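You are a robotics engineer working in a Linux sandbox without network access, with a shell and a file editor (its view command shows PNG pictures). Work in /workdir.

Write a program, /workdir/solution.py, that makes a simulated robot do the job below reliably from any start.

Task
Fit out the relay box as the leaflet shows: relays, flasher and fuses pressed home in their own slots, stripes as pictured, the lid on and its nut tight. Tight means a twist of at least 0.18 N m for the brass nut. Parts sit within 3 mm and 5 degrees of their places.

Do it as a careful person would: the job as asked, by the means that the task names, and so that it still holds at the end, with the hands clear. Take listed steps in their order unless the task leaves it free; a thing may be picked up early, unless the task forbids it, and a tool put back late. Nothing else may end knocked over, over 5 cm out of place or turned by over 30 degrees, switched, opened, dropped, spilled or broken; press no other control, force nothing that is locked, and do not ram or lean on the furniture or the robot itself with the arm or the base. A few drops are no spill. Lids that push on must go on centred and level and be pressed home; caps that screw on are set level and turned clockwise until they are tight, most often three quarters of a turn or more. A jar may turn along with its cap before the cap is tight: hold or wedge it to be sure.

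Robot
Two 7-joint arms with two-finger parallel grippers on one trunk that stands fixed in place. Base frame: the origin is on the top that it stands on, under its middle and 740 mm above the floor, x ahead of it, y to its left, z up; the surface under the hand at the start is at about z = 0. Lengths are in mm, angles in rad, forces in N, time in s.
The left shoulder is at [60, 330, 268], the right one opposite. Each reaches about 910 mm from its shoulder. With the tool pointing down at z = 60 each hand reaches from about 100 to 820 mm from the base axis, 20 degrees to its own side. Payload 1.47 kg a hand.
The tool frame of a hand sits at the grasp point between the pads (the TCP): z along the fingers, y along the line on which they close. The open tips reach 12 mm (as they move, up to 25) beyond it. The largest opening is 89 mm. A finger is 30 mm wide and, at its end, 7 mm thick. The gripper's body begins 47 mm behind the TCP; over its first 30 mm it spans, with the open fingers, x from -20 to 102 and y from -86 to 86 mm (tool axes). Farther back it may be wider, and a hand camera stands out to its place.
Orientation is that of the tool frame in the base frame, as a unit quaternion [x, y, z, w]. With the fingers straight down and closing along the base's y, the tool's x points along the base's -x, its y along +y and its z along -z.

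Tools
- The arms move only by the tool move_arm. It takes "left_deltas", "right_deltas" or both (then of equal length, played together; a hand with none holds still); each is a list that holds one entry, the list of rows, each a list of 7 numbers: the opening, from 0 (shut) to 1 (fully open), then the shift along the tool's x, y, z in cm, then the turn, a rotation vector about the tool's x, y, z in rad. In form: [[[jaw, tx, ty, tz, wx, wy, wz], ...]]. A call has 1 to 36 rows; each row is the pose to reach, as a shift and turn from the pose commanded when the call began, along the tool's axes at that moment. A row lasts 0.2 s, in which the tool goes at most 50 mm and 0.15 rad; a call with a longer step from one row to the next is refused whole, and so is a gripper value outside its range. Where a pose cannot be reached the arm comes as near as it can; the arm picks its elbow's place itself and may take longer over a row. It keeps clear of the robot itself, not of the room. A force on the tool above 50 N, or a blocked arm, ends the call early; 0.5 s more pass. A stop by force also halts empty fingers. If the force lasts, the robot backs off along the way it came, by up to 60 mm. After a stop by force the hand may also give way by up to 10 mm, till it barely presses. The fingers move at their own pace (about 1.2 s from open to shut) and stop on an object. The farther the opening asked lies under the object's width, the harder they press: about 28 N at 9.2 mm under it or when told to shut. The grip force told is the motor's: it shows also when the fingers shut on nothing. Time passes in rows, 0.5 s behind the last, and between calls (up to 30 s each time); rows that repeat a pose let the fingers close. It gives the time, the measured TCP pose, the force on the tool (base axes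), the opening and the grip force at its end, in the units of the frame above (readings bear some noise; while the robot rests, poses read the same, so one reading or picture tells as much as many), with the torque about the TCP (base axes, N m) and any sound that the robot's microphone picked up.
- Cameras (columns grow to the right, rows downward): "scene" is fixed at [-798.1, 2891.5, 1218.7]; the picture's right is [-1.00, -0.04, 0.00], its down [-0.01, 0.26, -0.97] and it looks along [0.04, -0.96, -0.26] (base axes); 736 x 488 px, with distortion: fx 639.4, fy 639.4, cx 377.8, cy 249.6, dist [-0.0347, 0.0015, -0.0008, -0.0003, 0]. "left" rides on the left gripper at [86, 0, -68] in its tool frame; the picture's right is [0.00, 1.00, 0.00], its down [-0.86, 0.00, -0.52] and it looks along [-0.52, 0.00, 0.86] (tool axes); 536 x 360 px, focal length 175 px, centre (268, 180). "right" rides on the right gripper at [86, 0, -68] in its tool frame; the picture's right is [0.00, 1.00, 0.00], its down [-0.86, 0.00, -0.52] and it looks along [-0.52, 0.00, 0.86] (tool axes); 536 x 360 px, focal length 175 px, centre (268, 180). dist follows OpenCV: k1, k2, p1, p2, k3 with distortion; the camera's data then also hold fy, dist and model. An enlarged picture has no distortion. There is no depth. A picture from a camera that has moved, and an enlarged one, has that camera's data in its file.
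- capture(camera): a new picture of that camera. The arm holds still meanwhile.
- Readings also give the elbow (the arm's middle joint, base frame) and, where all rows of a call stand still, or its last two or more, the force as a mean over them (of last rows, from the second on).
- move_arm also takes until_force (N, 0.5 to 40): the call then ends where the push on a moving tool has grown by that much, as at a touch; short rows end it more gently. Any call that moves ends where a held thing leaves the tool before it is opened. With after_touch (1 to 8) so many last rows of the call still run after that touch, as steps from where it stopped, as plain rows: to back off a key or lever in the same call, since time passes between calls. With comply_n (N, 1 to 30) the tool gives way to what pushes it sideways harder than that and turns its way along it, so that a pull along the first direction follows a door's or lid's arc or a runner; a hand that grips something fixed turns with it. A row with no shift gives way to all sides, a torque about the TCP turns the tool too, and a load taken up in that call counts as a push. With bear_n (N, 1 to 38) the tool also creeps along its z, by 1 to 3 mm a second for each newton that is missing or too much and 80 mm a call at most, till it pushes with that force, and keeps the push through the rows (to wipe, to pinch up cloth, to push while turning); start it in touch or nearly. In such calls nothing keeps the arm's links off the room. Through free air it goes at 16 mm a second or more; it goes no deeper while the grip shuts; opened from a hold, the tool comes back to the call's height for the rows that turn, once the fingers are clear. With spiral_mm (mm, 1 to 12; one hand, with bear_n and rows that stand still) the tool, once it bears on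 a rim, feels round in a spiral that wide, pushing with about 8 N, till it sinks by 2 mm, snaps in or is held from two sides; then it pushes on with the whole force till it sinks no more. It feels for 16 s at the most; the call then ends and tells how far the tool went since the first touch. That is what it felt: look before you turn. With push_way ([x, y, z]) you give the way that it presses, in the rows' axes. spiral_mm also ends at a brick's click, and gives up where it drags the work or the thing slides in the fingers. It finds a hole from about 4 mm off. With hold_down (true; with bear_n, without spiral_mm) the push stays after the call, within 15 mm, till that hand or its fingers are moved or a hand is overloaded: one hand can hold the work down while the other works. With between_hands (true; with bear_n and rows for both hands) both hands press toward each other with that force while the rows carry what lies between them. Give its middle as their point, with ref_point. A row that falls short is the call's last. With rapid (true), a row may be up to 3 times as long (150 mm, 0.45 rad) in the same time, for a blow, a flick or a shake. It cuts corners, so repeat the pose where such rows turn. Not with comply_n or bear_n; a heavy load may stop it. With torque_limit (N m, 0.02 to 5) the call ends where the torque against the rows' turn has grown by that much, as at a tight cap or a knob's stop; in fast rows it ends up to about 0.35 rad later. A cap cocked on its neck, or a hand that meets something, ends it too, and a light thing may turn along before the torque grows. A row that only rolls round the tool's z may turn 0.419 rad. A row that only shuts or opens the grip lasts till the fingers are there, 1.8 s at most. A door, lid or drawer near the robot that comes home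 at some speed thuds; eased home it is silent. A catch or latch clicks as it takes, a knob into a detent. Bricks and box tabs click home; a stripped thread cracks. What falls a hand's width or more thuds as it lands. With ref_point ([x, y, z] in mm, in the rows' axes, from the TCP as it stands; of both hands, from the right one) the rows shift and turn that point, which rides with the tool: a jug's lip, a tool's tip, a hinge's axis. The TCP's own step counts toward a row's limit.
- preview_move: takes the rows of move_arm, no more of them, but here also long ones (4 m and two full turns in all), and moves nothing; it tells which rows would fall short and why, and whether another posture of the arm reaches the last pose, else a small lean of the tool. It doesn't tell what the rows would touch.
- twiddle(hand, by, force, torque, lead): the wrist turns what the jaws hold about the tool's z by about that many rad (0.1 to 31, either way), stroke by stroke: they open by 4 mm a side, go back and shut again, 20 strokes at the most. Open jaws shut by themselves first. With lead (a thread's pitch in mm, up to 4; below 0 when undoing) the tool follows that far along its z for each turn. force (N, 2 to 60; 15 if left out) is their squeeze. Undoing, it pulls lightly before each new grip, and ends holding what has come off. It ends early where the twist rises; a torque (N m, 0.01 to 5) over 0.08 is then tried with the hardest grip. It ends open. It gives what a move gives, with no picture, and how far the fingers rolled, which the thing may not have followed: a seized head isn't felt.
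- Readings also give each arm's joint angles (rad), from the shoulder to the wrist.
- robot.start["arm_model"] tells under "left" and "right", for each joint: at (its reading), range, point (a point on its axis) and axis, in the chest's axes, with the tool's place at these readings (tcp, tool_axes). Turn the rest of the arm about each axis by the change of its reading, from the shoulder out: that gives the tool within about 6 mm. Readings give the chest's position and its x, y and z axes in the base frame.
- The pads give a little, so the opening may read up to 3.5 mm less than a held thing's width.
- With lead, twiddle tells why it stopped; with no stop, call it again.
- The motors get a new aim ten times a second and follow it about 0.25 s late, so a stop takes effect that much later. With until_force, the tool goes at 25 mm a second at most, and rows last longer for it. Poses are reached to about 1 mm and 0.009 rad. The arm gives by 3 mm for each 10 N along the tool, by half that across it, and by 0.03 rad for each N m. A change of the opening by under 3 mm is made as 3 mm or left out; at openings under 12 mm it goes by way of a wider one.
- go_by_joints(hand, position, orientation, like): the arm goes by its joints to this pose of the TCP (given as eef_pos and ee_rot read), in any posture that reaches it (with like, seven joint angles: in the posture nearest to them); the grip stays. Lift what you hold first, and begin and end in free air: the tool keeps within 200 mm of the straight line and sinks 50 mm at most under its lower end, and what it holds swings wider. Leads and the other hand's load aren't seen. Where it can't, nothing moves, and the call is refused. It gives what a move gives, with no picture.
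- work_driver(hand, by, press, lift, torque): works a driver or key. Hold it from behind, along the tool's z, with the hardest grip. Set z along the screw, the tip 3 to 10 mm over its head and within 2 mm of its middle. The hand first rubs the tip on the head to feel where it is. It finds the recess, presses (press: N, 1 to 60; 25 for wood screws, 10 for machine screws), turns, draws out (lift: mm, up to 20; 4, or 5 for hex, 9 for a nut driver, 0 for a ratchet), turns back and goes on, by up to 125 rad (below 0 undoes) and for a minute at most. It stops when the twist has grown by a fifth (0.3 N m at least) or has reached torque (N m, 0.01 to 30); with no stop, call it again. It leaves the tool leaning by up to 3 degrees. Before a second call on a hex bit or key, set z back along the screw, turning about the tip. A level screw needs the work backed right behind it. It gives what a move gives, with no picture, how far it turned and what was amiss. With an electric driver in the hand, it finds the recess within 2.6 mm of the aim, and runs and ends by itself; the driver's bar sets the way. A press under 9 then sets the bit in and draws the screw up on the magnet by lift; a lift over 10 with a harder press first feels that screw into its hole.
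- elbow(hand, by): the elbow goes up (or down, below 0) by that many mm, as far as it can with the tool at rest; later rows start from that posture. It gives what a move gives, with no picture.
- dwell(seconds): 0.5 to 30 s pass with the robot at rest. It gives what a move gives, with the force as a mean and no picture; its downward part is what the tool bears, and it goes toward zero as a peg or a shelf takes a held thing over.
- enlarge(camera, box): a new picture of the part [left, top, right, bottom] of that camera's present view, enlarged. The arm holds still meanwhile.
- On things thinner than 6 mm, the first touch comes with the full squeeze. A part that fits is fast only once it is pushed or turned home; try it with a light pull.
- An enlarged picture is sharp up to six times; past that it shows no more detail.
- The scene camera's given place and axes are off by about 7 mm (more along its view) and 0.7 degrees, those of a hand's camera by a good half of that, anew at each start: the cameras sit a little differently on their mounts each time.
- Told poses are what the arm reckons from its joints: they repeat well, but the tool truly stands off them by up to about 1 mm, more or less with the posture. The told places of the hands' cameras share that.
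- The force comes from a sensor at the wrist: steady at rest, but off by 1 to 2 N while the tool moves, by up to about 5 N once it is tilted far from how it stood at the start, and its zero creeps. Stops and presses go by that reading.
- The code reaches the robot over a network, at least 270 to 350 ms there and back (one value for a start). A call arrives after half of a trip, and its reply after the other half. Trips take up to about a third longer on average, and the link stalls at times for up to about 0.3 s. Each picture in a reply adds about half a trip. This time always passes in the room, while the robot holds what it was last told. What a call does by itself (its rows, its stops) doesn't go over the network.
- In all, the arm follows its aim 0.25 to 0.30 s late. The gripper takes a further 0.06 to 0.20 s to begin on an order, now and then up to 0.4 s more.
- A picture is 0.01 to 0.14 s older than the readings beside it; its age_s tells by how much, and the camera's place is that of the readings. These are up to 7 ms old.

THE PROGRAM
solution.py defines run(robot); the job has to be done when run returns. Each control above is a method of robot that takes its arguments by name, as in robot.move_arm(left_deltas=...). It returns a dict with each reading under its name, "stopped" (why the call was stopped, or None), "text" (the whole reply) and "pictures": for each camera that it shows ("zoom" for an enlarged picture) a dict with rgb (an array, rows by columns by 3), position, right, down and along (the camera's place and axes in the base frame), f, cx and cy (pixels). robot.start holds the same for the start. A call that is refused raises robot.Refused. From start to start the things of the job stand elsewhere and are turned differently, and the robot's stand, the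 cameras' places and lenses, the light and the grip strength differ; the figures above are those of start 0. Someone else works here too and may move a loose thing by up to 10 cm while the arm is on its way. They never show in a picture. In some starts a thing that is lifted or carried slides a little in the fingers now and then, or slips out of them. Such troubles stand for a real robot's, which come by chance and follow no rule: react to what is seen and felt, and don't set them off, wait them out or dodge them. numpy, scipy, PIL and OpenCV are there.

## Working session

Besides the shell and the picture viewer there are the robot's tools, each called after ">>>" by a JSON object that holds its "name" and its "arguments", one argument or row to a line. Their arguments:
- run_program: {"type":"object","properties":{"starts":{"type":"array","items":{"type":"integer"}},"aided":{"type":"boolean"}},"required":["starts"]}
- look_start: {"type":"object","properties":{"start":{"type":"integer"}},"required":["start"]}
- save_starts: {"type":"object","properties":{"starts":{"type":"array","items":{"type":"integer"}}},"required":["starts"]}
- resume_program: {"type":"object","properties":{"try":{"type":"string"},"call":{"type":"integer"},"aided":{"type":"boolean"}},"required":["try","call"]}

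Start 0 reads:
time_s: 0.0
left_eef_pos: [347.0, 180.1, 367.1]
left_ee_rot: [0.001, 1.0, -0.001, 0.0]
left_force: [0.0, 0.0, 0.0]
left_torque: [0.0, 0.0, 0.0]
left_grip_width: 88.7
left_gripper_force: 0.1
left_joint angles: [1.091, -0.579, -0.424, 2.112, -0.227, 1.567, -2.412]
left_elbow: [23.9, 447.2, 539.1]
right_eef_pos: [374.1, -115.8, 315.0]
right_ee_rot: [0.0, 1.0, 0.0, 0.0]
right_force: [0.0, 0.0, 0.0]
right_torque: [0.0, 0.0, 0.0]
right_grip_width: 88.7
right_gripper_force: 0.0
right_joint angles: [0.974, -0.356, -0.314, 2.128, -0.11, 1.354, -2.44]
right_elbow: [42.0, -384.9, 560.2]
chest position: [0.1, 0.2, 268.1]
chest axes: [[1.0, 0.0, 0.0], [0.0, 1.0, 0.0], [0.0, 0.0, 1.0]]
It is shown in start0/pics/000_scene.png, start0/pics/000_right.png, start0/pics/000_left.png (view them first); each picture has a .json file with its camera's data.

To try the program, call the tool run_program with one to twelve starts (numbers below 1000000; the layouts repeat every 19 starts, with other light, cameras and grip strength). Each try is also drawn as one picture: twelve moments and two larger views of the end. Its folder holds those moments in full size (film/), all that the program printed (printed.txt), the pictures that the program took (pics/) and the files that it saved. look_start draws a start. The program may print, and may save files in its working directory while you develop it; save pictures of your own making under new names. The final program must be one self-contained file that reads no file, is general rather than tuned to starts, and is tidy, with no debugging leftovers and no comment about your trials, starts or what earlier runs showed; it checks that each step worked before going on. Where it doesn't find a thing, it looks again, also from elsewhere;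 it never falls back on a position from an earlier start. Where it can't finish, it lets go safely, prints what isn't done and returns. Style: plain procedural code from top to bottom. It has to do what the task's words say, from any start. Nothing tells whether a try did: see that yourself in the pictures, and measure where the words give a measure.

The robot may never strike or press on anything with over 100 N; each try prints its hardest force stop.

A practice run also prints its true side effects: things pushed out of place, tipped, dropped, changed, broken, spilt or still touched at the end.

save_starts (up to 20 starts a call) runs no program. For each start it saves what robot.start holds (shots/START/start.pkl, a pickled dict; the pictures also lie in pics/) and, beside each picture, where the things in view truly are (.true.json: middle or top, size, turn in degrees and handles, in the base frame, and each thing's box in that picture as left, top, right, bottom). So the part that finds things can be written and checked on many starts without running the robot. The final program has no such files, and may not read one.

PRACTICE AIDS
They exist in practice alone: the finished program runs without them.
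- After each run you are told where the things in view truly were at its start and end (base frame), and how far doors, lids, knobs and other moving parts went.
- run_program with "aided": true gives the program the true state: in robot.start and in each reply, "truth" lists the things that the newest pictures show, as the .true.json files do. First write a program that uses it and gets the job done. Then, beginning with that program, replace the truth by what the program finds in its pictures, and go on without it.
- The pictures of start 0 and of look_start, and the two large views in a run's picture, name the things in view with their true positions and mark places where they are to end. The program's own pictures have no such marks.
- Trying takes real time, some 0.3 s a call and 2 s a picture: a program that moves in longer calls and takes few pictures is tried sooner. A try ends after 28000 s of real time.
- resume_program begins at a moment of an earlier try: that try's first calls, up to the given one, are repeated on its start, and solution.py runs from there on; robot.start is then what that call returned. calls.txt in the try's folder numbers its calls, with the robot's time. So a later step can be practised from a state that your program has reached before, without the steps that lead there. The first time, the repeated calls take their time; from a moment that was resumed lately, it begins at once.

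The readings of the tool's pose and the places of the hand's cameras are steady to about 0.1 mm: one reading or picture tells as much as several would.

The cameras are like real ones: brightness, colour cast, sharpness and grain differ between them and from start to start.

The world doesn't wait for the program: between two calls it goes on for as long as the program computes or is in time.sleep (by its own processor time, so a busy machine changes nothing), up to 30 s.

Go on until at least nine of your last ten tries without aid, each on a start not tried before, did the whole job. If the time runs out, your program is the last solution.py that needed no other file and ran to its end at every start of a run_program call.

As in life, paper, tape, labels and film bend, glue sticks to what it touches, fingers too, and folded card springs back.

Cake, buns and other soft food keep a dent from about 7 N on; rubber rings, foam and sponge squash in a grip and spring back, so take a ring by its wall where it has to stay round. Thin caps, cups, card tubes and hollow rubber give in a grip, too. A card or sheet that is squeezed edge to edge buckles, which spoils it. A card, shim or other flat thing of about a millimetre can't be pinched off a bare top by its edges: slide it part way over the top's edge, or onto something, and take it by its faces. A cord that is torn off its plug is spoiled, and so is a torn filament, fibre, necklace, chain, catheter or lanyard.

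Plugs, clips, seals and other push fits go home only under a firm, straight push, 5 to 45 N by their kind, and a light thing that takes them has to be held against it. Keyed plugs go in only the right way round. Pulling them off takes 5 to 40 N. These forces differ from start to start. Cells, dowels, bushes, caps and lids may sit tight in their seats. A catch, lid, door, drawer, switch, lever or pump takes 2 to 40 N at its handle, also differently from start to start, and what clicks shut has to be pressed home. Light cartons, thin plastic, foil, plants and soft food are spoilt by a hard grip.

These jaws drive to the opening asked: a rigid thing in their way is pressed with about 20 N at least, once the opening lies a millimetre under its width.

```bash
cd /workdir; ls -laR . | head -50; cat start0/pics/*.json; nproc; free -g; python3 -c "import cv2, scipy, numpy; print(cv2.__version__, scipy.__version__, numpy.__version__)"
```

```text
.:
total 16
drwxr-xr-x  4 agent agent 4096 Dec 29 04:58 .
drwxr-xr-x 22 root  root  4096 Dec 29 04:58 ..
drwxr-xr-x  2 agent agent 4096 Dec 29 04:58 pics
drwxr-xr-x  3 agent agent 4096 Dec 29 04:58 start0

./pics:
total 8
drwxr-xr-x 2 agent agent 4096 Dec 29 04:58 .
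drwxr-xr-x 4 agent agent 4096 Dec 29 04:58 ..

./start0:
total 12
drwxr-xr-x 3 agent agent 4096 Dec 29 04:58 .
drwxr-xr-x 4 agent agent 4096 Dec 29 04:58 ..
drwxr-xr-x 2 agent agent 4096 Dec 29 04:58 pics

./start0/pics:
total 1164
drwxr-xr-x 2 agent agent   4096 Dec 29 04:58 .
drwxr-xr-x 3 agent agent   4096 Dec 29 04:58 ..
-rw-r--r-- 1 agent agent    193 Jan  1  1970 000_left.json
-rw-r--r-- 1 agent agent 315002 Jan  1  1970 000_left.png
-rw-r--r-- 1 agent agent    193 Jan  1  1970 000_right.json
-rw-r--r-- 1 agent agent 323226 Jan  1  1970 000_right.png
-rw-r--r-- 1 agent agent    279 Jan  1  1970 000_scene.json
-rw-r--r-- 1 agent agent 529664 Jan  1  1970 000_scene.png
{"position": [260.2, 180.2, 435.3], "right": [0.0013, 1.0, 0.0005], "down": [0.8563, -0.0015, 0.5164], "along": [0.5164, -0.0003, -0.8563], "f": 175.3, "cx": 268.0, "cy": 180.0, "age_s": 0.019}{"position": [288.4, -115.4, 383.3], "right": [-0.0001, 1.0, 0.0023], "down": [0.8563, -0.0011, 0.5164], "along": [0.5164, 0.002, -0.8563], "f": 175.3, "cx": 268.0, "cy": 180.0, "age_s": 0.024}{"position": [-798.1, 2891.5, 1218.7], "right": [-0.9992, -0.0403, 0.0], "down": [-0.0105, 0.2613, -0.9652], "along": [0.0389, -0.9644, -0.2615], "f": 639.4, "cx": 377.8, "cy": 249.6, "fy": 639.4, "dist": [-0.0347, 0.0015, -0.0008, -0.0003, 0], "model": "radial", "age_s": 0.043}2
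               total        used        free      shared  buff/cache   available
Mem:               3           0           3           0           0           3
Swap:              0           0           0
4.12.0 1.16.1 2.3.5
```

View /workdir/start0/pics/000_scene.png

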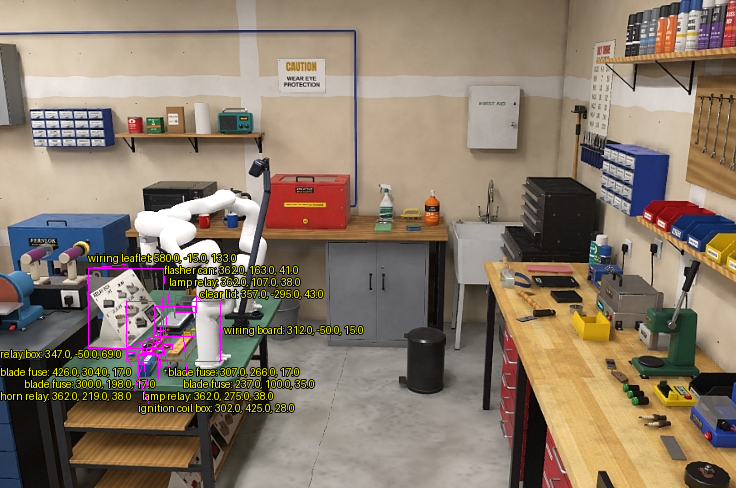

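View /workdir/start0/pics/000_right.png

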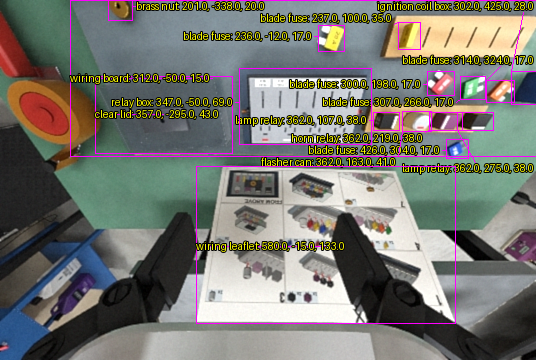

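View /workdir/start0/pics/000_left.png

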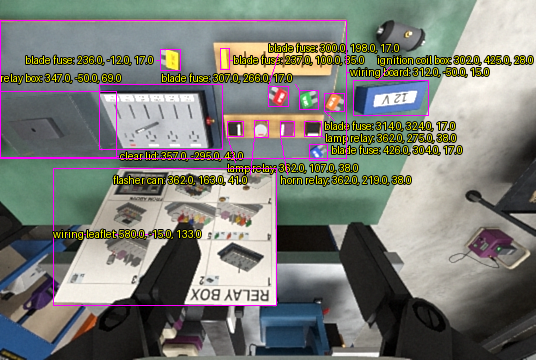

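>>> {"name": "save_starts", "arguments": {
  "starts": [0,1,2,3,4,5,6,7,8,9,10,11,12,13,14,15,16,17,18]
}}

```text
shots/0: start.pkl, pics/000_scene.true.json, pics/000_right.true.json, pics/000_left.true.json
shots/1: start.pkl, pics/000_scene.true.json, pics/000_right.true.json, pics/000_left.true.json
shots/2: start.pkl, pics/000_scene.true.json, pics/000_right.true.json, pics/000_left.true.json
shots/3: start.pkl, pics/000_scene.true.json, pics/000_right.true.json, pics/000_left.true.json
shots/4: start.pkl, pics/000_scene.true.json, pics/000_right.true.json, pics/000_left.true.json
shots/5: start.pkl, pics/000_scene.true.json, pics/000_right.true.json, pics/000_left.true.json
shots/6: start.pkl, pics/000_scene.true.json, pics/000_right.true.json, pics/000_left.true.json
shots/7: start.pkl, pics/000_scene.true.json, pics/000_right.true.json, pics/000_left.true.json
shots/8: start.pkl, pics/000_scene.true.json, pics/000_right.true.json, pics/000_left.true.json
shots/9: start.pkl, pics/000_scene.true.json, pics/000_right.true.json, pics/000_left.true.json
shots/10: start.pkl, pics/000_scene.true.json, pics/000_right.true.json, pics/000_left.true.json
shots/11: start.pkl, pics/000_scene.true.json, pics/000_right.true.json, pics/000_left.true.json
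shots/12: start.pkl, pics/000_scene.true.json, pics/000_right.true.json, pics/000_left.true.json
shots/13: start.pkl, pics/000_scene.true.json, pics/000_right.true.json, pics/000_left.true.json
shots/14: start.pkl, pics/000_scene.true.json, pics/000_right.true.json, pics/000_left.true.json
shots/15: start.pkl, pics/000_scene.true.json, pics/000_right.true.json, pics/000_left.true.json
shots/16: start.pkl, pics/000_scene.true.json, pics/000_right.true.json, pics/000_left.true.json
shots/17: start.pkl, pics/000_scene.true.json, pics/000_right.true.json, pics/000_left.true.json
shots/18: start.pkl, pics/000_scene.true.json, pics/000_right.true.json, pics/000_left.true.json
```

>>> {"name": "look_start", "arguments": {
  "start": 1
}}

```text
time_s: 0.0
left_eef_pos: [386.6, 254.7, 354.4]
left_ee_rot: [0.0, 1.0, 0.0, 0.0]
left_force: [0.0, 0.0, 0.0]
left_torque: [0.0, 0.0, 0.0]
left_grip_width: 88.9
left_gripper_force: 0.2
left_joint angles: [1.258, -0.703, -0.689, 2.108, -0.424, 1.609, -2.463]
left_elbow: [43.2, 491.2, 518.0]
right_eef_pos: [456.4, -77.6, 377.6]
right_ee_rot: [0.0, 1.0, 0.0, 0.0]
right_force: [0.0, 0.0, 0.0]
right_torque: [0.0, 0.0, 0.0]
right_grip_width: 88.9
right_gripper_force: 0.0
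right_joint angles: [0.497, -0.014, 0.068, 1.628, 0.002, 1.527, -2.576]
right_elbow: [101.0, -303.9, 561.9]
chest position: [0.2, -0.1, 268.0]
chest axes: [[1.0, 0.0, 0.0], [0.0, 1.0, 0.0], [0.0, 0.0, 1.0]]
pictures: runs/002_start1/pics/000_scene.png, runs/002_start1/pics/000_right.png, runs/002_start1/pics/000_left.png
```

```bash
cd /workdir; ls -R shots/0; cat shots/0/pics/000_right.true.json; echo; cat shots/0/pics/000_scene.true.json; python3 -c "
import pickle
s=pickle.load(open('shots/0/start.pkl','rb'))
for k,v in s.items():
    if k=='pictures':
        for c,p in v.items(): print(c,{kk:(vv.shape if kk=='rgb' else vv) for kk,vv in p.items()})
    else: print(k,repr(v))
"
```

```text
shots/0:
pics
start.pkl

shots/0/pics:
000_left.json
000_left.png
000_left.true.json
000_right.json
000_right.png
000_right.true.json
000_scene.json
000_scene.png
000_scene.true.json
{"time_s": 0.0, "things": [{"name": "clear lid", "centre": [357.0, -295.0, 43.0], "size": [198.0, 118.0, 62.0], "yaw": -86.0, "tilt": 0, "foot_top_z": [12.0, 74.0], "box": [95, 76, 232, 153]}, {"name": "blade fuse", "centre": [307.0, 266.0, 17.0], "size": [9.0, 29.0, 34.0], "yaw": 77.0, "tilt": 90, "foot_top_z": [12.0, 21.0], "box": [460, 76, 485, 99]}, {"name": "blade fuse", "centre": [314.0, 324.0, 17.0], "size": [9.0, 29.0, 34.0], "yaw": 77.0, "tilt": 90, "foot_top_z": [12.0, 21.0], "box": [486, 80, 514, 102]}, {"name": "blade fuse", "centre": [237.0, 100.0, 35.0], "size": [9.0, 29.0, 34.0], "yaw": -90.0, "tilt": 0, "foot_top_z": [18.0, 52.0], "box": [398, 22, 420, 49]}, {"name": "blade fuse", "centre": [426.0, 304.0, 17.0], "size": [9.0, 29.0, 34.0], "yaw": -108.0, "tilt": 90, "foot_top_z": [12.0, 21.0], "box": [446, 139, 468, 158]}, {"name": "blade fuse", "centre": [236.0, -12.0, 17.0], "size": [9.0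, 29.0, 34.0], "yaw": -70.0, "tilt": 90, "foot_top_z": [12.0, 21.0], "box": [318, 25, 344, 51]}, {"name": "blade fuse", "centre": [300.0, 198.0, 17.0], "size": [9.0, 29.0, 34.0], "yaw": -81.0, "tilt": 90, "foot_top_z": [12.0, 21.0], "box": [427, 71, 454, 95]}, {"name": "lamp relay", "centre": [362.0, 275.0, 38.0], "size": [28.0, 28.0, 37.0], "yaw": -90.0, "tilt": 0, "foot_top_z": [19.0, 56.0], "box": [457, 112, 493, 130]}, {"name": "lamp relay", "centre": [362.0, 107.0, 38.0], "size": [28.0, 28.0, 37.0], "yaw": 0.0, "tilt": 0, "foot_top_z": [19.0, 56.0], "box": [373, 112, 399, 130]}, {"name": "horn relay", "centre": [362.0, 219.0, 38.0], "size": [28.0, 28.0, 37.0], "yaw": -180.0, "tilt": 0, "foot_top_z": [19.0, 56.0], "box": [429, 112, 462, 130]}, {"name": "flasher can", "centre": [362.0, 163.0, 41.0], "size": [30.0, 30.0, 43.0], "yaw": -90.0, "tilt": 0, "foot_top_z": [19.0, 62.0], "box": [402, 111, 431, 131]}, {"name": "brass nut", "centre": [201.0, -338.0, 20.0], "size": [27.0, 27.0, 15.0], "yaw": 150.0, "tilt": 0, "foot_top_z": [12.0, 27.0], "box": [108, 0, 132, 20]}, {"name": "relay box", "centre": [347.0, -50.0, 69.0], "size": [230.0, 136.0, 114.0], "yaw": -90.0, "tilt": 0, "foot_top_z": [12.0, 126.0], "box": [239, 68, 371, 144]}, {"name": "wiring leaflet", "centre": [580.0, -15.0, 133.0], "size": [420.0, 193.0, 265.0], "yaw": -92.0, "tilt": 0, "foot_top_z": [0.0, 265.0], "box": [196, 166, 455, 323]}, {"name": "wiring board", "centre": [312.0, -50.0, 15.0], "size": [740.0, 270.0, 30.0], "yaw": -90.0, "tilt": 0, "foot_top_z": [0.0, 30.0], "box": [70, 0, 536, 156]}, {"name": "ignition coil box", "centre": [302.0, 425.0, 28.0], "size": [110.0, 50.0, 55.0], "yaw": -84.0, "tilt": 0, "foot_top_z": [0.0, 55.0], "box": [511, 71, 536, 104]}]}
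{"time_s": 0.0, "things": [{"name": "clear lid", "centre": [357.0, -295.0, 43.0], "size": [198.0, 118.0, 62.0], "yaw": -86.0, "tilt": 0, "foot_top_z": [12.0, 74.0], "box": [175, 295, 196, 312]}, {"name": "blade fuse", "centre": [307.0, 266.0, 17.0], "size": [9.0, 29.0, 34.0], "yaw": 77.0, "tilt": 90, "foot_top_z": [12.0, 21.0], "box": [157, 349, 164, 354]}, {"name": "blade fuse", "centre": [314.0, 324.0, 17.0], "size": [9.0, 29.0, 34.0], "yaw": 77.0, "tilt": 90, "foot_top_z": [12.0, 21.0]}, {"name": "blade fuse", "centre": [237.0, 100.0, 35.0], "size": [9.0, 29.0, 34.0], "yaw": -90.0, "tilt": 0, "foot_top_z": [18.0, 52.0], "box": [183, 331, 191, 336]}, {"name": "blade fuse", "centre": [426.0, 304.0, 17.0], "size": [9.0, 29.0, 34.0], "yaw": -108.0, "tilt": 90, "foot_top_z": [12.0, 21.0], "box": [127, 352, 135, 357]}, {"name": "blade fuse", "centre": [236.0, -12.0, 17.0], "size": [9.0, 29.0, 34.0], "yaw": -70.0, "tilt": 90, "foot_top_z": [12.0, 21.0]}, {"name": "blade fuse", "centre": [300.0, 198.0, 17.0], "size": [9.0, 29.0, 34.0], "yaw": -81.0, "tilt": 90, "foot_top_z": [12.0, 21.0], "box": [162, 344, 172, 349]}, {"name": "lamp relay", "centre": [362.0, 275.0, 38.0], "size": [28.0, 28.0, 37.0], "yaw": -90.0, "tilt": 0, "foot_top_z": [19.0, 56.0], "box": [142, 343, 152, 352]}, {"name": "lamp relay", "centre": [362.0, 107.0, 38.0], "size": [28.0, 28.0, 37.0], "yaw": 0.0, "tilt": 0, "foot_top_z": [19.0, 56.0], "box": [157, 330, 165, 337]}, {"name": "horn relay", "centre": [362.0, 219.0, 38.0], "size": [28.0, 28.0, 37.0], "yaw": -180.0, "tilt": 0, "foot_top_z": [19.0, 56.0], "box": [147, 339, 156, 347]}, {"name": "flasher can", "centre": [362.0, 163.0, 41.0], "size": [30.0, 30.0, 43.0], "yaw": -90.0, "tilt": 0, "foot_top_z": [19.0, 62.0], "box": [153, 333, 160, 342]}, {"name":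 "brass nut", "centre": [201.0, -338.0, 20.0], "size": [27.0, 27.0, 15.0], "yaw": 150.0, "tilt": 0, "foot_top_z": [12.0, 27.0]}, {"name": "relay box", "centre": [347.0, -50.0, 69.0], "size": [230.0, 136.0, 114.0], "yaw": -90.0, "tilt": 0, "foot_top_z": [12.0, 126.0], "box": [154, 306, 195, 336]}, {"name": "wiring leaflet", "centre": [580.0, -15.0, 133.0], "size": [420.0, 193.0, 265.0], "yaw": -92.0, "tilt": 0, "foot_top_z": [0.0, 265.0], "box": [88, 268, 163, 348]}, {"name": "wiring board", "centre": [312.0, -50.0, 15.0], "size": [740.0, 270.0, 30.0], "yaw": -90.0, "tilt": 0, "foot_top_z": [0.0, 30.0], "box": [126, 301, 220, 361]}, {"name": "ignition coil box", "centre": [302.0, 425.0, 28.0], "size": [110.0, 50.0, 55.0], "yaw": -84.0, "tilt": 0, "foot_top_z": [0.0, 55.0], "box": [138, 354, 158, 377]}]}stopped None
text 'time_s: 0.0\nleft_eef_pos: [347.0, 180.1, 367.1]\nleft_ee_rot: [0.001, 1.0, -0.001, 0.0]\nleft_force: [0.0, 0.0, 0.0]\nleft_torque: [0.0, 0.0, 0.0]\nleft_grip_width: 88.7\nleft_gripper_force: 0.1\nleft_joint angles: [1.091, -0.579, -0.424, 2.112, -0.227, 1.567, -2.412]\nleft_elbow: [23.9, 447.2, 539.1]\nright_eef_pos: [374.1, -115.8, 315.0]\nright_ee_rot: [0.0, 1.0, 0.0, 0.0]\nright_force: [0.0, 0.0, 0.0]\nright_torque: [0.0, 0.0, 0.0]\nright_grip_width: 88.7\nright_gripper_force: 0.0\nright_joint angles: [0.974, -0.356, -0.314, 2.128, -0.11, 1.354, -2.44]\nright_elbow: [42.0, -384.9, 560.2]\nchest position: [0.1, 0.2, 268.1]\nchest axes: [[1.0, 0.0, 0.0], [0.0, 1.0, 0.0], [0.0, 0.0, 1.0]]'
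time_s 0.0
left_eef_pos [347.0, 180.1, 367.1]
left_ee_rot [0.001, 1.0, -0.001, 0.0]
left_force [0.0, 0.0, 0.0]
left_torque [0.0, 0.0, 0.0]
left_grip_width 88.7
left_gripper_force 0.1
left_joint angles [1.091, -0.579, -0.424, 2.112, -0.227, 1.567, -2.412]
left_elbow [23.9, 447.2, 539.1]
right_eef_pos [374.1, -115.8, 315.0]
right_ee_rot [0.0, 1.0, 0.0, 0.0]
right_force [0.0, 0.0, 0.0]
right_torque [0.0, 0.0, 0.0]
right_grip_width 88.7
right_gripper_force 0.0
right_joint angles [0.974, -0.356, -0.314, 2.128, -0.11, 1.354, -2.44]
right_elbow [42.0, -384.9, 560.2]
chest position [0.1, 0.2, 268.1]
chest axes [[1.0, 0.0, 0.0], [0.0, 1.0, 0.0], [0.0, 0.0, 1.0]]
scene {'position': array([-798.1, 2891.5, 1218.7]), 'right': array([-0.9992, -0.0403,  0.    ]), 'down': array([-0.0105,  0.2613, -0.9652]), 'along': array([ 0.0389, -0.9644, -0.2615]), 'f': 639.4, 'cx': 377.8, 'cy': 249.6, 'fy': 639.4, 'dist': array([-0.0347,  0.0015, -0.0008, -0.0003,  0.    ]), 'model': 'radial', 'age_s': 0.043, 'rgb': (488, 736, 3)}
right {'position': array([ 288.4, -115.4,  383.3]), 'right': array([-1.0e-04,  1.0e+00,  2.3e-03]), 'down': array([ 0.8563, -0.0011,  0.5164]), 'along': array([ 0.5164,  0.002 , -0.8563]), 'f': 175.3, 'cx': 268.0, 'cy': 180.0, 'age_s': 0.024, 'rgb': (360, 536, 3)}
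left {'position': array([260.2, 180.2, 435.3]), 'right': array([1.3e-03, 1.0e+00, 5.0e-04]), 'down': array([ 0.8563, -0.0015,  0.5164]), 'along': array([ 5.164e-01, -3.000e-04, -8.563e-01]), 'f': 175.3, 'cx': 268.0, 'cy': 180.0, 'age_s': 0.019, 'rgb': (360, 536, 3)}
arm_model {'left': {'at': [1.09135, -0.57962, -0.42464, 2.11167, -0.22619, 1.56731, -2.41222], 'range': [[-3.05433, 3.05433], [-2.02458, 2.05949], [-3.05433, 3.05433], [-0.05236, 3.15905], [-3.05433, 3.05433], [-1.65806, 3.10669], [-3.05433, 3.05433]], 'point': [[60.0, 330.0, 0.0], [60.0, 330.0, 0.0], [-14.0, 472.4, 245.2], [23.6, 446.8, 271.4], [290.6, 231.2, 345.8], [290.6, 231.2, 345.8], [347.1, 180.3, 248.9]], 'axis': [[0.0, 0.0, -1.0], [0.8873, 0.4613, 0.0], [0.2526, -0.4859, -0.8367], [0.6495, 0.7261, -0.2256], [-0.7448, 0.6672, 0.0031], [0.6672, 0.7449, -0.0014], [0.0006, 0.0014, 1.0]], 'slides': [False, False, False, False, False, False, False], 'tcp': [347.0, 180.1, 99.1], 'tool_axes': [[-1.0, 0.001, 0.0006], [0.001, 1.0, -0.0014], [-0.0006, -0.0014, -1.0]]}, 'right': {'at': [0.97424, -0.35535, -0.31503, 2.12738, -0.1103, 1.35507, -2.44067], 'range': [[-3.05433, 3.05433], [-2.02458, 2.05949], [-3.05433, 3.05433], [-0.05236, 3.15905], [-3.05433, 3.05433], [-1.65806, 3.10669], [-3.05433, 3.05433]], 'point': [[60.0, -330.0, 0.0], [60.0, -330.0, 0.0], [2.7, -414.3, 274.7], [42.5, -384.8, 292.1], [316.1, -164.7, 293.9], [316.1, -164.7, 293.9], [374.2, -115.7, 196.9]], 'axis': [[0.0, 0.0, 1.0], [-0.8273, 0.5618, 0.0], [-0.1955, -0.2878, 0.9375], [-0.6234, 0.7745, 0.1078], [0.7461, 0.6304, -0.2144], [-0.6453, 0.7639, 0.0003], [-0.0004, 0.0001, -1.0]], 'slides': [False, False, False, False, False, False, False], 'tcp': [374.1, -115.7, 47.1], 'tool_axes': [[-1.0, -0.0005, 0.0004], [-0.0005, 1.0, 0.0001], [-0.0004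, 0.0001, -1.0]]}}
```

View /workdir/runs/002_start1/pics/000_right.png

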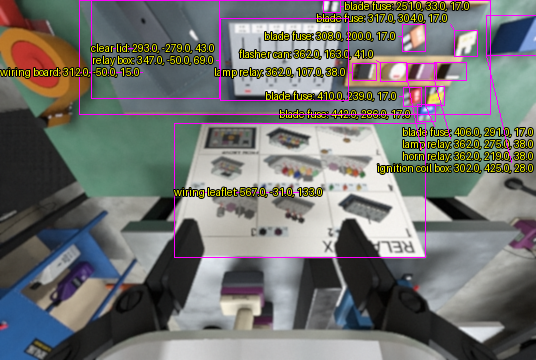

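```bash
cd /workdir; cat > tab.py <<'E'
import json,pickle
for s in range(19):
    seen={}
    for c in ['scene','left','right']:
        for t in json.load(open(f'shots/{s}/pics/000_{c}.true.json'))['things']:
            seen[(t['name'],tuple(t['centre']))]=t
    st=pickle.load(open(f'shots/{s}/start.pkl','rb'))
    print('== start',s,st['left_eef_pos'],st['right_eef_pos'],st['chest position'], st['pictures']['left']['f'],st['pictures']['right']['f'])
    for k in sorted(seen):
        t=seen[k]
        print('   ',t['name'],t['centre'],t['size'],t['yaw'],t['tilt'],{kk:v for kk,v in t.items() if kk not in('name','centre','size','yaw','tilt','box','foot_top_z')})
E
python3 tab.py | head -230
```

```text
== start 0 [347.0, 180.1, 367.1] [374.1, -115.8, 315.0] [0.1, 0.2, 268.1] 175.3 175.3
    blade fuse [236.0, -12.0, 17.0] [9.0, 29.0, 34.0] -70.0 90 {}
    blade fuse [237.0, 100.0, 35.0] [9.0, 29.0, 34.0] -90.0 0 {}
    blade fuse [300.0, 198.0, 17.0] [9.0, 29.0, 34.0] -81.0 90 {}
    blade fuse [307.0, 266.0, 17.0] [9.0, 29.0, 34.0] 77.0 90 {}
    blade fuse [314.0, 324.0, 17.0] [9.0, 29.0, 34.0] 77.0 90 {}
    blade fuse [426.0, 304.0, 17.0] [9.0, 29.0, 34.0] -108.0 90 {}
    brass nut [201.0, -338.0, 20.0] [27.0, 27.0, 15.0] 150.0 0 {}
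    clear lid [357.0, -295.0, 43.0] [198.0, 118.0, 62.0] -86.0 0 {}
    flasher can [362.0, 163.0, 41.0] [30.0, 30.0, 43.0] -90.0 0 {}
    horn relay [362.0, 219.0, 38.0] [28.0, 28.0, 37.0] -180.0 0 {}
    ignition coil box [302.0, 425.0, 28.0] [110.0, 50.0, 55.0] -84.0 0 {}
    lamp relay [362.0, 107.0, 38.0] [28.0, 28.0, 37.0] 0.0 0 {}
    lamp relay [362.0, 275.0, 38.0] [28.0, 28.0, 37.0] -90.0 0 {}
    relay box [347.0, -50.0, 69.0] [230.0, 136.0, 114.0] -90.0 0 {}
    wiring board [312.0, -50.0, 15.0] [740.0, 270.0, 30.0] -90.0 0 {}
    wiring leaflet [580.0, -15.0, 133.0] [420.0, 193.0, 265.0] -92.0 0 {}
== start 1 [386.6, 254.7, 354.4] [456.4, -77.6, 377.6] [0.2, -0.1, 268.0] 175.3 175.3
    blade fuse [251.0, 33.0, 17.0] [9.0, 29.0, 34.0] -2.0 90 {}
    blade fuse [308.0, 200.0, 17.0] [9.0, 29.0, 34.0] -35.0 90 {}
    blade fuse [317.0, 304.0, 17.0] [9.0, 29.0, 34.0] 14.0 90 {}
    blade fuse [406.0, 291.0, 17.0] [9.0, 29.0, 34.0] -160.0 90 {}
    blade fuse [410.0, 239.0, 17.0] [9.0, 29.0, 34.0] -44.0 90 {}
    blade fuse [442.0, 286.0, 17.0] [9.0, 29.0, 34.0] 9.0 90 {}
    brass nut [208.0, -62.0, 20.0] [27.0, 27.0, 15.0] -97.0 0 {}
    clear lid [293.0, -279.0, 43.0] [198.0, 118.0, 62.0] 29.0 0 {}
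    flasher can [362.0, 163.0, 41.0] [30.0, 30.0, 43.0] -90.0 0 {}
    horn relay [362.0, 219.0, 38.0] [28.0, 28.0, 37.0] -180.0 0 {}
    ignition coil box [302.0, 425.0, 28.0] [110.0, 50.0, 55.0] -84.0 0 {}
    lamp relay [362.0, 107.0, 38.0] [28.0, 28.0, 37.0] 0.0 0 {}
    lamp relay [362.0, 275.0, 38.0] [28.0, 28.0, 37.0] -90.0 0 {}
    relay box [347.0, -50.0, 69.0] [230.0, 136.0, 114.0] -90.0 0 {}
    wiring board [312.0, -50.0, 15.0] [740.0, 270.0, 30.0] -90.0 0 {}
    wiring leaflet [567.0, -31.0, 133.0] [420.0, 193.0, 265.0] -90.0 0 {}
== start 2 [203.7, 703.7, 414.7] [462.5, -13.9, 343.7] [0.0, -0.1, 267.9] 175.3 175.3
    blade fuse [237.0, 380.0, 35.0] [9.0, 29.0, 34.0] -90.0 0 {}
    blade fuse [310.0, 373.0, 17.0] [9.0, 29.0, 34.0] -63.0 90 {}
    blade fuse [313.0, 274.0, 17.0] [9.0, 29.0, 34.0] 135.0 90 {}
    blade fuse [400.0, 416.0, 17.0] [9.0, 29.0, 34.0] 96.0 90 {}
    blade fuse [414.0, 351.0, 17.0] [9.0, 29.0, 34.0] -34.0 90 {}
    blade fuse [420.0, 309.0, 17.0] [9.0, 29.0, 34.0] -56.0 90 {}
    brake cylinder [202.0, 520.0, 23.0] [92.0, 38.0, 46.0] -102.0 0 {}
    clear lid [265.0, -237.0, 43.0] [198.0, 118.0, 62.0] 161.0 0 {}
    flasher can [362.0, 263.0, 41.0] [30.0, 30.0, 43.0] -90.0 0 {}
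    horn relay [362.0, 319.0, 38.0] [28.0, 28.0, 37.0] -180.0 0 {}
    ignition coil box [302.0, 525.0, 28.0] [110.0, 50.0, 55.0] -84.0 0 {}
    lamp relay [362.0, 207.0, 38.0] [28.0, 28.0, 37.0] 0.0 0 {}
    lamp relay [362.0, 375.0, 38.0] [28.0, 28.0, 37.0] -90.0 0 {}
    relay box [347.0, 50.0, 69.0] [230.0, 136.0, 114.0] -90.0 0 {}
    wiring board [312.0, 50.0, 15.0] [740.0, 270.0, 30.0] -90.0 0 {}
    wiring leaflet [573.0, -7.0, 133.0] [420.0, 193.0, 265.0] -92.0 0 {}
== start 3 [323.0, 332.0, 402.6] [462.9, -10.6, 324.4] [-0.0, 0.1, 267.9] 175.3 175.3
    blade fuse [237.0, 236.0, 35.0] [9.0, 29.0, 34.0] -90.0 0 {}
    blade fuse [247.0, 160.0, 17.0] [9.0, 29.0, 34.0] -131.0 90 {}
    blade fuse [292.0, 358.0, 17.0] [9.0, 29.0, 34.0] 88.0 90 {}
    blade fuse [296.0, 296.0, 17.0] [9.0, 29.0, 34.0] 59.0 90 {}
    blade fuse [420.0, 277.0, 17.0] [9.0, 29.0, 34.0] -26.0 90 {}
    blade fuse [428.0, 343.0, 17.0] [9.0, 29.0, 34.0] -70.0 90 {}
    brass nut [167.0, -32.0, 12.0] [27.0, 27.0, 15.0] 24.0 53 {}
    clear lid [358.0, -231.0, 43.0] [198.0, 118.0, 62.0] 64.0 0 {}
    disc sander plug [800.0, 192.0, 200.0] [36.0, 40.0, 43.0] 180.0 90 {}
    flasher can [362.0, 263.0, 41.0] [30.0, 30.0, 43.0] -90.0 0 {}
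    horn relay [362.0, 319.0, 38.0] [28.0, 28.0, 37.0] -180.0 0 {}
    lamp relay [362.0, 207.0, 38.0] [28.0, 28.0, 37.0] 0.0 0 {}
    lamp relay [362.0, 375.0, 38.0] [28.0, 28.0, 37.0] -90.0 0 {}
    relay box [347.0, 50.0, 69.0] [230.0, 136.0, 114.0] -90.0 0 {}
    wiring board [312.0, 50.0, 15.0] [740.0, 270.0, 30.0] -90.0 0 {}
    wiring leaflet [567.0, 152.0, 133.0] [420.0, 193.0, 265.0] -89.0 0 {}
== start 4 [365.6, 422.0, 396.2] [387.8, 52.1, 313.2] [0.0, 0.0, 267.9] 175.3 175.3
    blade fuse [247.0, 110.0, 17.0] [9.0, 29.0, 34.0] 9.0 90 {}
    blade fuse [299.0, 349.0, 17.0] [9.0, 29.0, 34.0] 10.0 90 {}
    blade fuse [322.0, 423.0, 17.0] [9.0, 29.0, 34.0] 88.0 90 {}
    blade fuse [409.0, 329.0, 17.0] [9.0, 29.0, 34.0] -35.0 90 {}
    blade fuse [409.0, 381.0, 17.0] [9.0, 29.0, 34.0] -123.0 90 {}
    blade fuse [445.0, 362.0, 17.0] [9.0, 29.0, 34.0] 17.0 90 {}
    brass nut [184.0, 51.0, 20.0] [27.0, 27.0, 15.0] -16.0 0 {}
    clear lid [320.0, -179.0, 43.0] [198.0, 118.0, 62.0] -20.0 0 {}
    flasher can [362.0, 263.0, 41.0] [30.0, 30.0, 43.0] -90.0 0 {}
    horn relay [362.0, 319.0, 38.0] [28.0, 28.0, 37.0] -180.0 0 {}
    ignition coil box [302.0, 525.0, 28.0] [110.0, 50.0, 55.0] -84.0 0 {}
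    lamp relay [362.0, 207.0, 38.0] [28.0, 28.0, 37.0] 0.0 0 {}
    lamp relay [362.0, 375.0, 38.0] [28.0, 28.0, 37.0] -90.0 0 {}
    relay box [347.0, 50.0, 69.0] [230.0, 136.0, 114.0] -90.0 0 {}
    wiring board [312.0, 50.0, 15.0] [740.0, 270.0, 30.0] -90.0 0 {}
    wiring leaflet [580.0, -4.0, 133.0] [420.0, 193.0, 265.0] -91.0 0 {}
== start 5 [370.8, 276.7, 353.8] [381.9, -89.5, 310.9] [0.1, 0.1, 268.2] 175.3 175.3
    blade fuse [188.0, 111.0, 17.0] [9.0, 29.0, 34.0] -58.0 90 {}
    blade fuse [193.0, 64.0, 17.0] [9.0, 29.0, 34.0] 133.0 90 {}
    blade fuse [239.0, 223.0, 17.0] [9.0, 29.0, 34.0] -117.0 90 {}
    blade fuse [269.0, 312.0, 17.0] [9.0, 29.0, 34.0] 50.0 90 {}
    blade fuse [355.0, 351.0, 17.0] [9.0, 29.0, 34.0] -53.0 90 {}
    blade fuse [406.0, 350.0, 10.0] [9.0, 29.0, 34.0] 0.0 109 {}
    clear lid [307.0, -263.0, 43.0] [198.0, 118.0, 62.0] -90.0 0 {}
    disc sander plug [750.0, 142.0, 200.0] [36.0, 40.0, 43.0] 180.0 90 {}
    flasher can [312.0, 213.0, 41.0] [30.0, 30.0, 43.0] -90.0 0 {}
    horn relay [312.0, 269.0, 38.0] [28.0, 28.0, 37.0] -180.0 0 {}
    ignition coil box [252.0, 475.0, 28.0] [110.0, 50.0, 55.0] -84.0 0 {}
    lamp relay [312.0, 157.0, 38.0] [28.0, 28.0, 37.0] 0.0 0 {}
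    lamp relay [312.0, 325.0, 38.0] [28.0, 28.0, 37.0] -90.0 0 {}
    relay box [297.0, 0.0, 69.0] [230.0, 136.0, 114.0] -90.0 0 {}
    wiring board [262.0, 0.0, 15.0] [740.0, 270.0, 30.0] -90.0 0 {}
    wiring leaflet [525.0, -39.0, 133.0] [420.0, 193.0, 265.0] -91.0 0 {}
== start 6 [348.3, 179.9, 353.4] [352.9, -169.8, 323.4] [-0.1, 0.1, 268.0] 175.3 175.3
    blade fuse [188.0, -17.0, 17.0] [9.0, 29.0, 34.0] 30.0 90 {}
    blade fuse [196.0, -84.0, 17.0] [9.0, 29.0, 34.0] -95.0 90 {}
    blade fuse [233.0, 288.0, 17.0] [9.0, 29.0, 34.0] -59.0 90 {}
    blade fuse [266.0, 228.0, 17.0] [9.0, 29.0, 34.0] 161.0 90 {}
    blade fuse [270.0, 185.0, 17.0] [9.0, 29.0, 34.0] -63.0 90 {}
    blade fuse [385.0, 232.0, 17.0] [9.0, 29.0, 34.0] -15.0 90 {}
    brass nut [161.0, -343.0, 20.0] [27.0, 27.0, 15.0] 134.0 0 {}
    clear lid [272.0, -341.0, 43.0] [198.0, 118.0, 62.0] -80.0 0 {}
    flasher can [312.0, 163.0, 41.0] [30.0, 30.0, 43.0] -90.0 0 {}
    horn relay [312.0, 219.0, 38.0] [28.0, 28.0, 37.0] -180.0 0 {}
    ignition coil box [252.0, 425.0, 28.0] [110.0, 50.0, 55.0] -84.0 0 {}
    lamp relay [312.0, 107.0, 38.0] [28.0, 28.0, 37.0] 0.0 0 {}
    lamp relay [312.0, 275.0, 38.0] [28.0, 28.0, 37.0] -90.0 0 {}
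    relay box [297.0, -50.0, 69.0] [230.0, 136.0, 114.0] -90.0 0 {}
    wiring board [262.0, -50.0, 15.0] [740.0, 270.0, 30.0] -90.0 0 {}
    wiring leaflet [522.0, -68.0, 133.0] [420.0, 193.0, 265.0] -88.0 0 {}
== start 7 [366.8, 411.9, 361.8] [462.7, -6.3, 318.0] [-0.1, 0.0, 268.0] 175.3 175.3
    blade fuse [284.0, 344.0, 17.0] [9.0, 29.0, 34.0] -78.0 90 {}
    blade fuse [284.0, 408.0, 17.0] [9.0, 29.0, 34.0] 46.0 90 {}
    blade fuse [315.0, 388.0, 17.0] [9.0, 29.0, 34.0] 5.0 90 {}
    blade fuse [364.0, 424.0, 17.0] [9.0, 29.0, 34.0] 89.0 90 {}
    blade fuse [413.0, 321.0, 17.0] [9.0, 29.0, 34.0] -59.0 90 {}
    blade fuse [440.0, 404.0, 17.0] [9.0, 29.0, 34.0] 6.0 90 {}
    brake cylinder [202.0, 520.0, 23.0] [92.0, 38.0, 46.0] -102.0 0 {}
    clear lid [295.0, -243.0, 43.0] [198.0, 118.0, 62.0] -174.0 0 {}
    flasher can [362.0, 263.0, 41.0] [30.0, 30.0, 43.0] -90.0 0 {}
    horn relay [362.0, 319.0, 38.0] [28.0, 28.0, 37.0] -180.0 0 {}
    ignition coil box [302.0, 525.0, 28.0] [110.0, 50.0, 55.0] -84.0 0 {}
    lamp relay [362.0, 207.0, 38.0] [28.0, 28.0, 37.0] 0.0 0 {}
    lamp relay [362.0, 375.0, 38.0] [28.0, 28.0, 37.0] -90.0 0 {}
    relay box [347.0, 50.0, 69.0] [230.0, 136.0, 114.0] -90.0 0 {}
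    wiring board [312.0, 50.0, 15.0] [740.0, 270.0, 30.0] -90.0 0 {}
    wiring leaflet [567.0, 88.0, 133.0] [420.0, 193.0, 265.0] -92.0 0 {}
== start 8 [258.6, 677.4, 342.2] [455.9, -79.1, 381.8] [-0.0, -0.0, 267.9] 175.3 175.3
    blade fuse [243.0, -38.0, 17.0] [9.0, 29.0, 34.0] 80.0 90 {}
    blade fuse [310.0, 282.0, 17.0] [9.0, 29.0, 34.0] 36.0 90 {}
    blade fuse [338.0, 418.0, 17.0] [9.0, 29.0, 34.0] 85.0 90 {}
    blade fuse [419.0, 401.0, 17.0] [9.0, 29.0, 34.0] 2.0 90 {}
    blade fuse [421.0, 306.0, 17.0] [9.0, 29.0, 34.0] 76.0 90 {}
    blade fuse [431.0, 356.0, 17.0] [9.0, 29.0, 34.0] -62.0 90 {}
    brake cylinder [202.0, 520.0, 23.0] [92.0, 38.0, 46.0] -102.0 0 {}
    brass nut [188.0, -129.0, 20.0] [27.0, 27.0, 15.0] 38.0 0 {}
    clear lid [357.0, -195.0, 43.0] [198.0, 118.0, 62.0] -86.0 0 {}
    flasher can [362.0, 263.0, 41.0] [30.0, 30.0, 43.0] -90.0 0 {}
    horn relay [362.0, 319.0, 38.0] [28.0, 28.0, 37.0] -180.0 0 {}
    ignition coil box [302.0, 525.0, 28.0] [110.0, 50.0, 55.0] -84.0 0 {}
    lamp relay [362.0, 207.0, 38.0] [28.0, 28.0, 37.0] 0.0 0 {}
    lamp relay [362.0, 375.0, 38.0] [28.0, 28.0, 37.0] -90.0 0 {}
    relay box [347.0, 50.0, 69.0] [230.0, 136.0, 114.0] -90.0 0 {}
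    wiring leaflet [576.0, 84.0, 133.0] [420.0, 193.0, 265.0] -89.0 0 {}
== start 9 [350.9, 302.5, 386.4] [461.7, -32.6, 349.8] [-0.1, 0.1, 267.9] 175.3 175.3
    blade fuse [187.0, 294.0, 35.0] [9.0, 29.0, 34.0] -90.0 0 {}
    blade fuse [199.0, -31.0, 17.0] [9.0, 29.0, 34.0] 1.0 90 {}
    blade fuse [248.0, 329.0, 17.0] [9.0, 29.0, 34.0] -67.0 90 {}
    blade fuse [265.0, 286.0, 17.0] [9.0, 29.0, 34.0] 70.0 90 {}
    blade fuse [287.0, 372.0, 17.0] [9.0, 29.0, 34.0] 97.0 90 {}
    blade fuse [369.0, 361.0, 17.0] [9.0, 29.0, 34.0] 72.0 90 {}
    brass nut [113.0, 23.0, 13.0] [27.0, 27.0, 15.0] -88.0 90 {}
    clear lid [277.0, -331.0, 43.0] [198.0, 118.0, 62.0] -4.0 0 {}
    cordless polisher [850.0, -101.0, 294.0] [76.0, 149.0, 178.0] -180.0 180 {}
    disc sander plug [750.0, 142.0, 200.0] [36.0, 40.0, 43.0] 180.0 90 {}
    flasher can [312.0, 213.0, 41.0] [30.0, 30.0, 43.0] -90.0 0 {}
    horn relay [312.0, 269.0, 38.0] [28.0, 28.0, 37.0] 180.0 0 {}
    lamp relay [312.0, 157.0, 38.0] [28.0, 28.0, 37.0] 0.0 0 {}
    lamp relay [312.0, 325.0, 38.0] [28.0, 28.0, 37.0] -90.0 0 {}
    relay box [297.0, 0.0, 69.0] [230.0, 136.0, 114.0] -90.0 0 {}
    wiring leaflet [513.0, 4.0, 133.0] [420.0, 193.0, 265.0] -91.0 0 {}
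== start 10 [376.0, 471.7, 410.0] [462.5, -12.5, 355.3] [0.0, 0.1, 268.1] 175.3 175.3
    blade fuse [239.0, 406.0, 17.0] [9.0, 29.0, 34.0] -34.0 90 {}
    blade fuse [252.0, 319.0, 17.0] [9.0, 29.0, 34.0] -44.0 90 {}
    blade fuse [270.0, 272.0, 17.0] [9.0, 29.0, 34.0] 60.0 90 {}
    blade fuse [355.0, 295.0, 17.0] [9.0, 29.0, 34.0] 58.0 90 {}
    blade fuse [402.0, 412.0, 14.0] [9.0, 29.0, 34.0] 0.0 102 {}
    blade fuse [406.0, 303.0, 14.0] [9.0, 29.0, 34.0] -14.0 126 {}
    brass nut [83.0, -165.0, 8.0] [27.0, 27.0, 15.0] 118.0 0 {}
    clear lid [294.0, -192.0, 43.0] [198.0, 118.0, 62.0] 97.0 0 {}
    cordless polisher [850.0, -51.0, 294.0] [76.0, 149.0, 178.0] -180.0 180 {}Traceback (most recent call last):
  File "/workdir/tab.py", line 11, in <module>
    print('   ',t['name'],t['centre'],t['size'],t['yaw'],t['tilt'],{kk:v for kk,v in t.items() if kk not in('name','centre','size','yaw','tilt','box','foot_top_z')})
                                      ~^^^^^^^^
KeyError: 'size'
```

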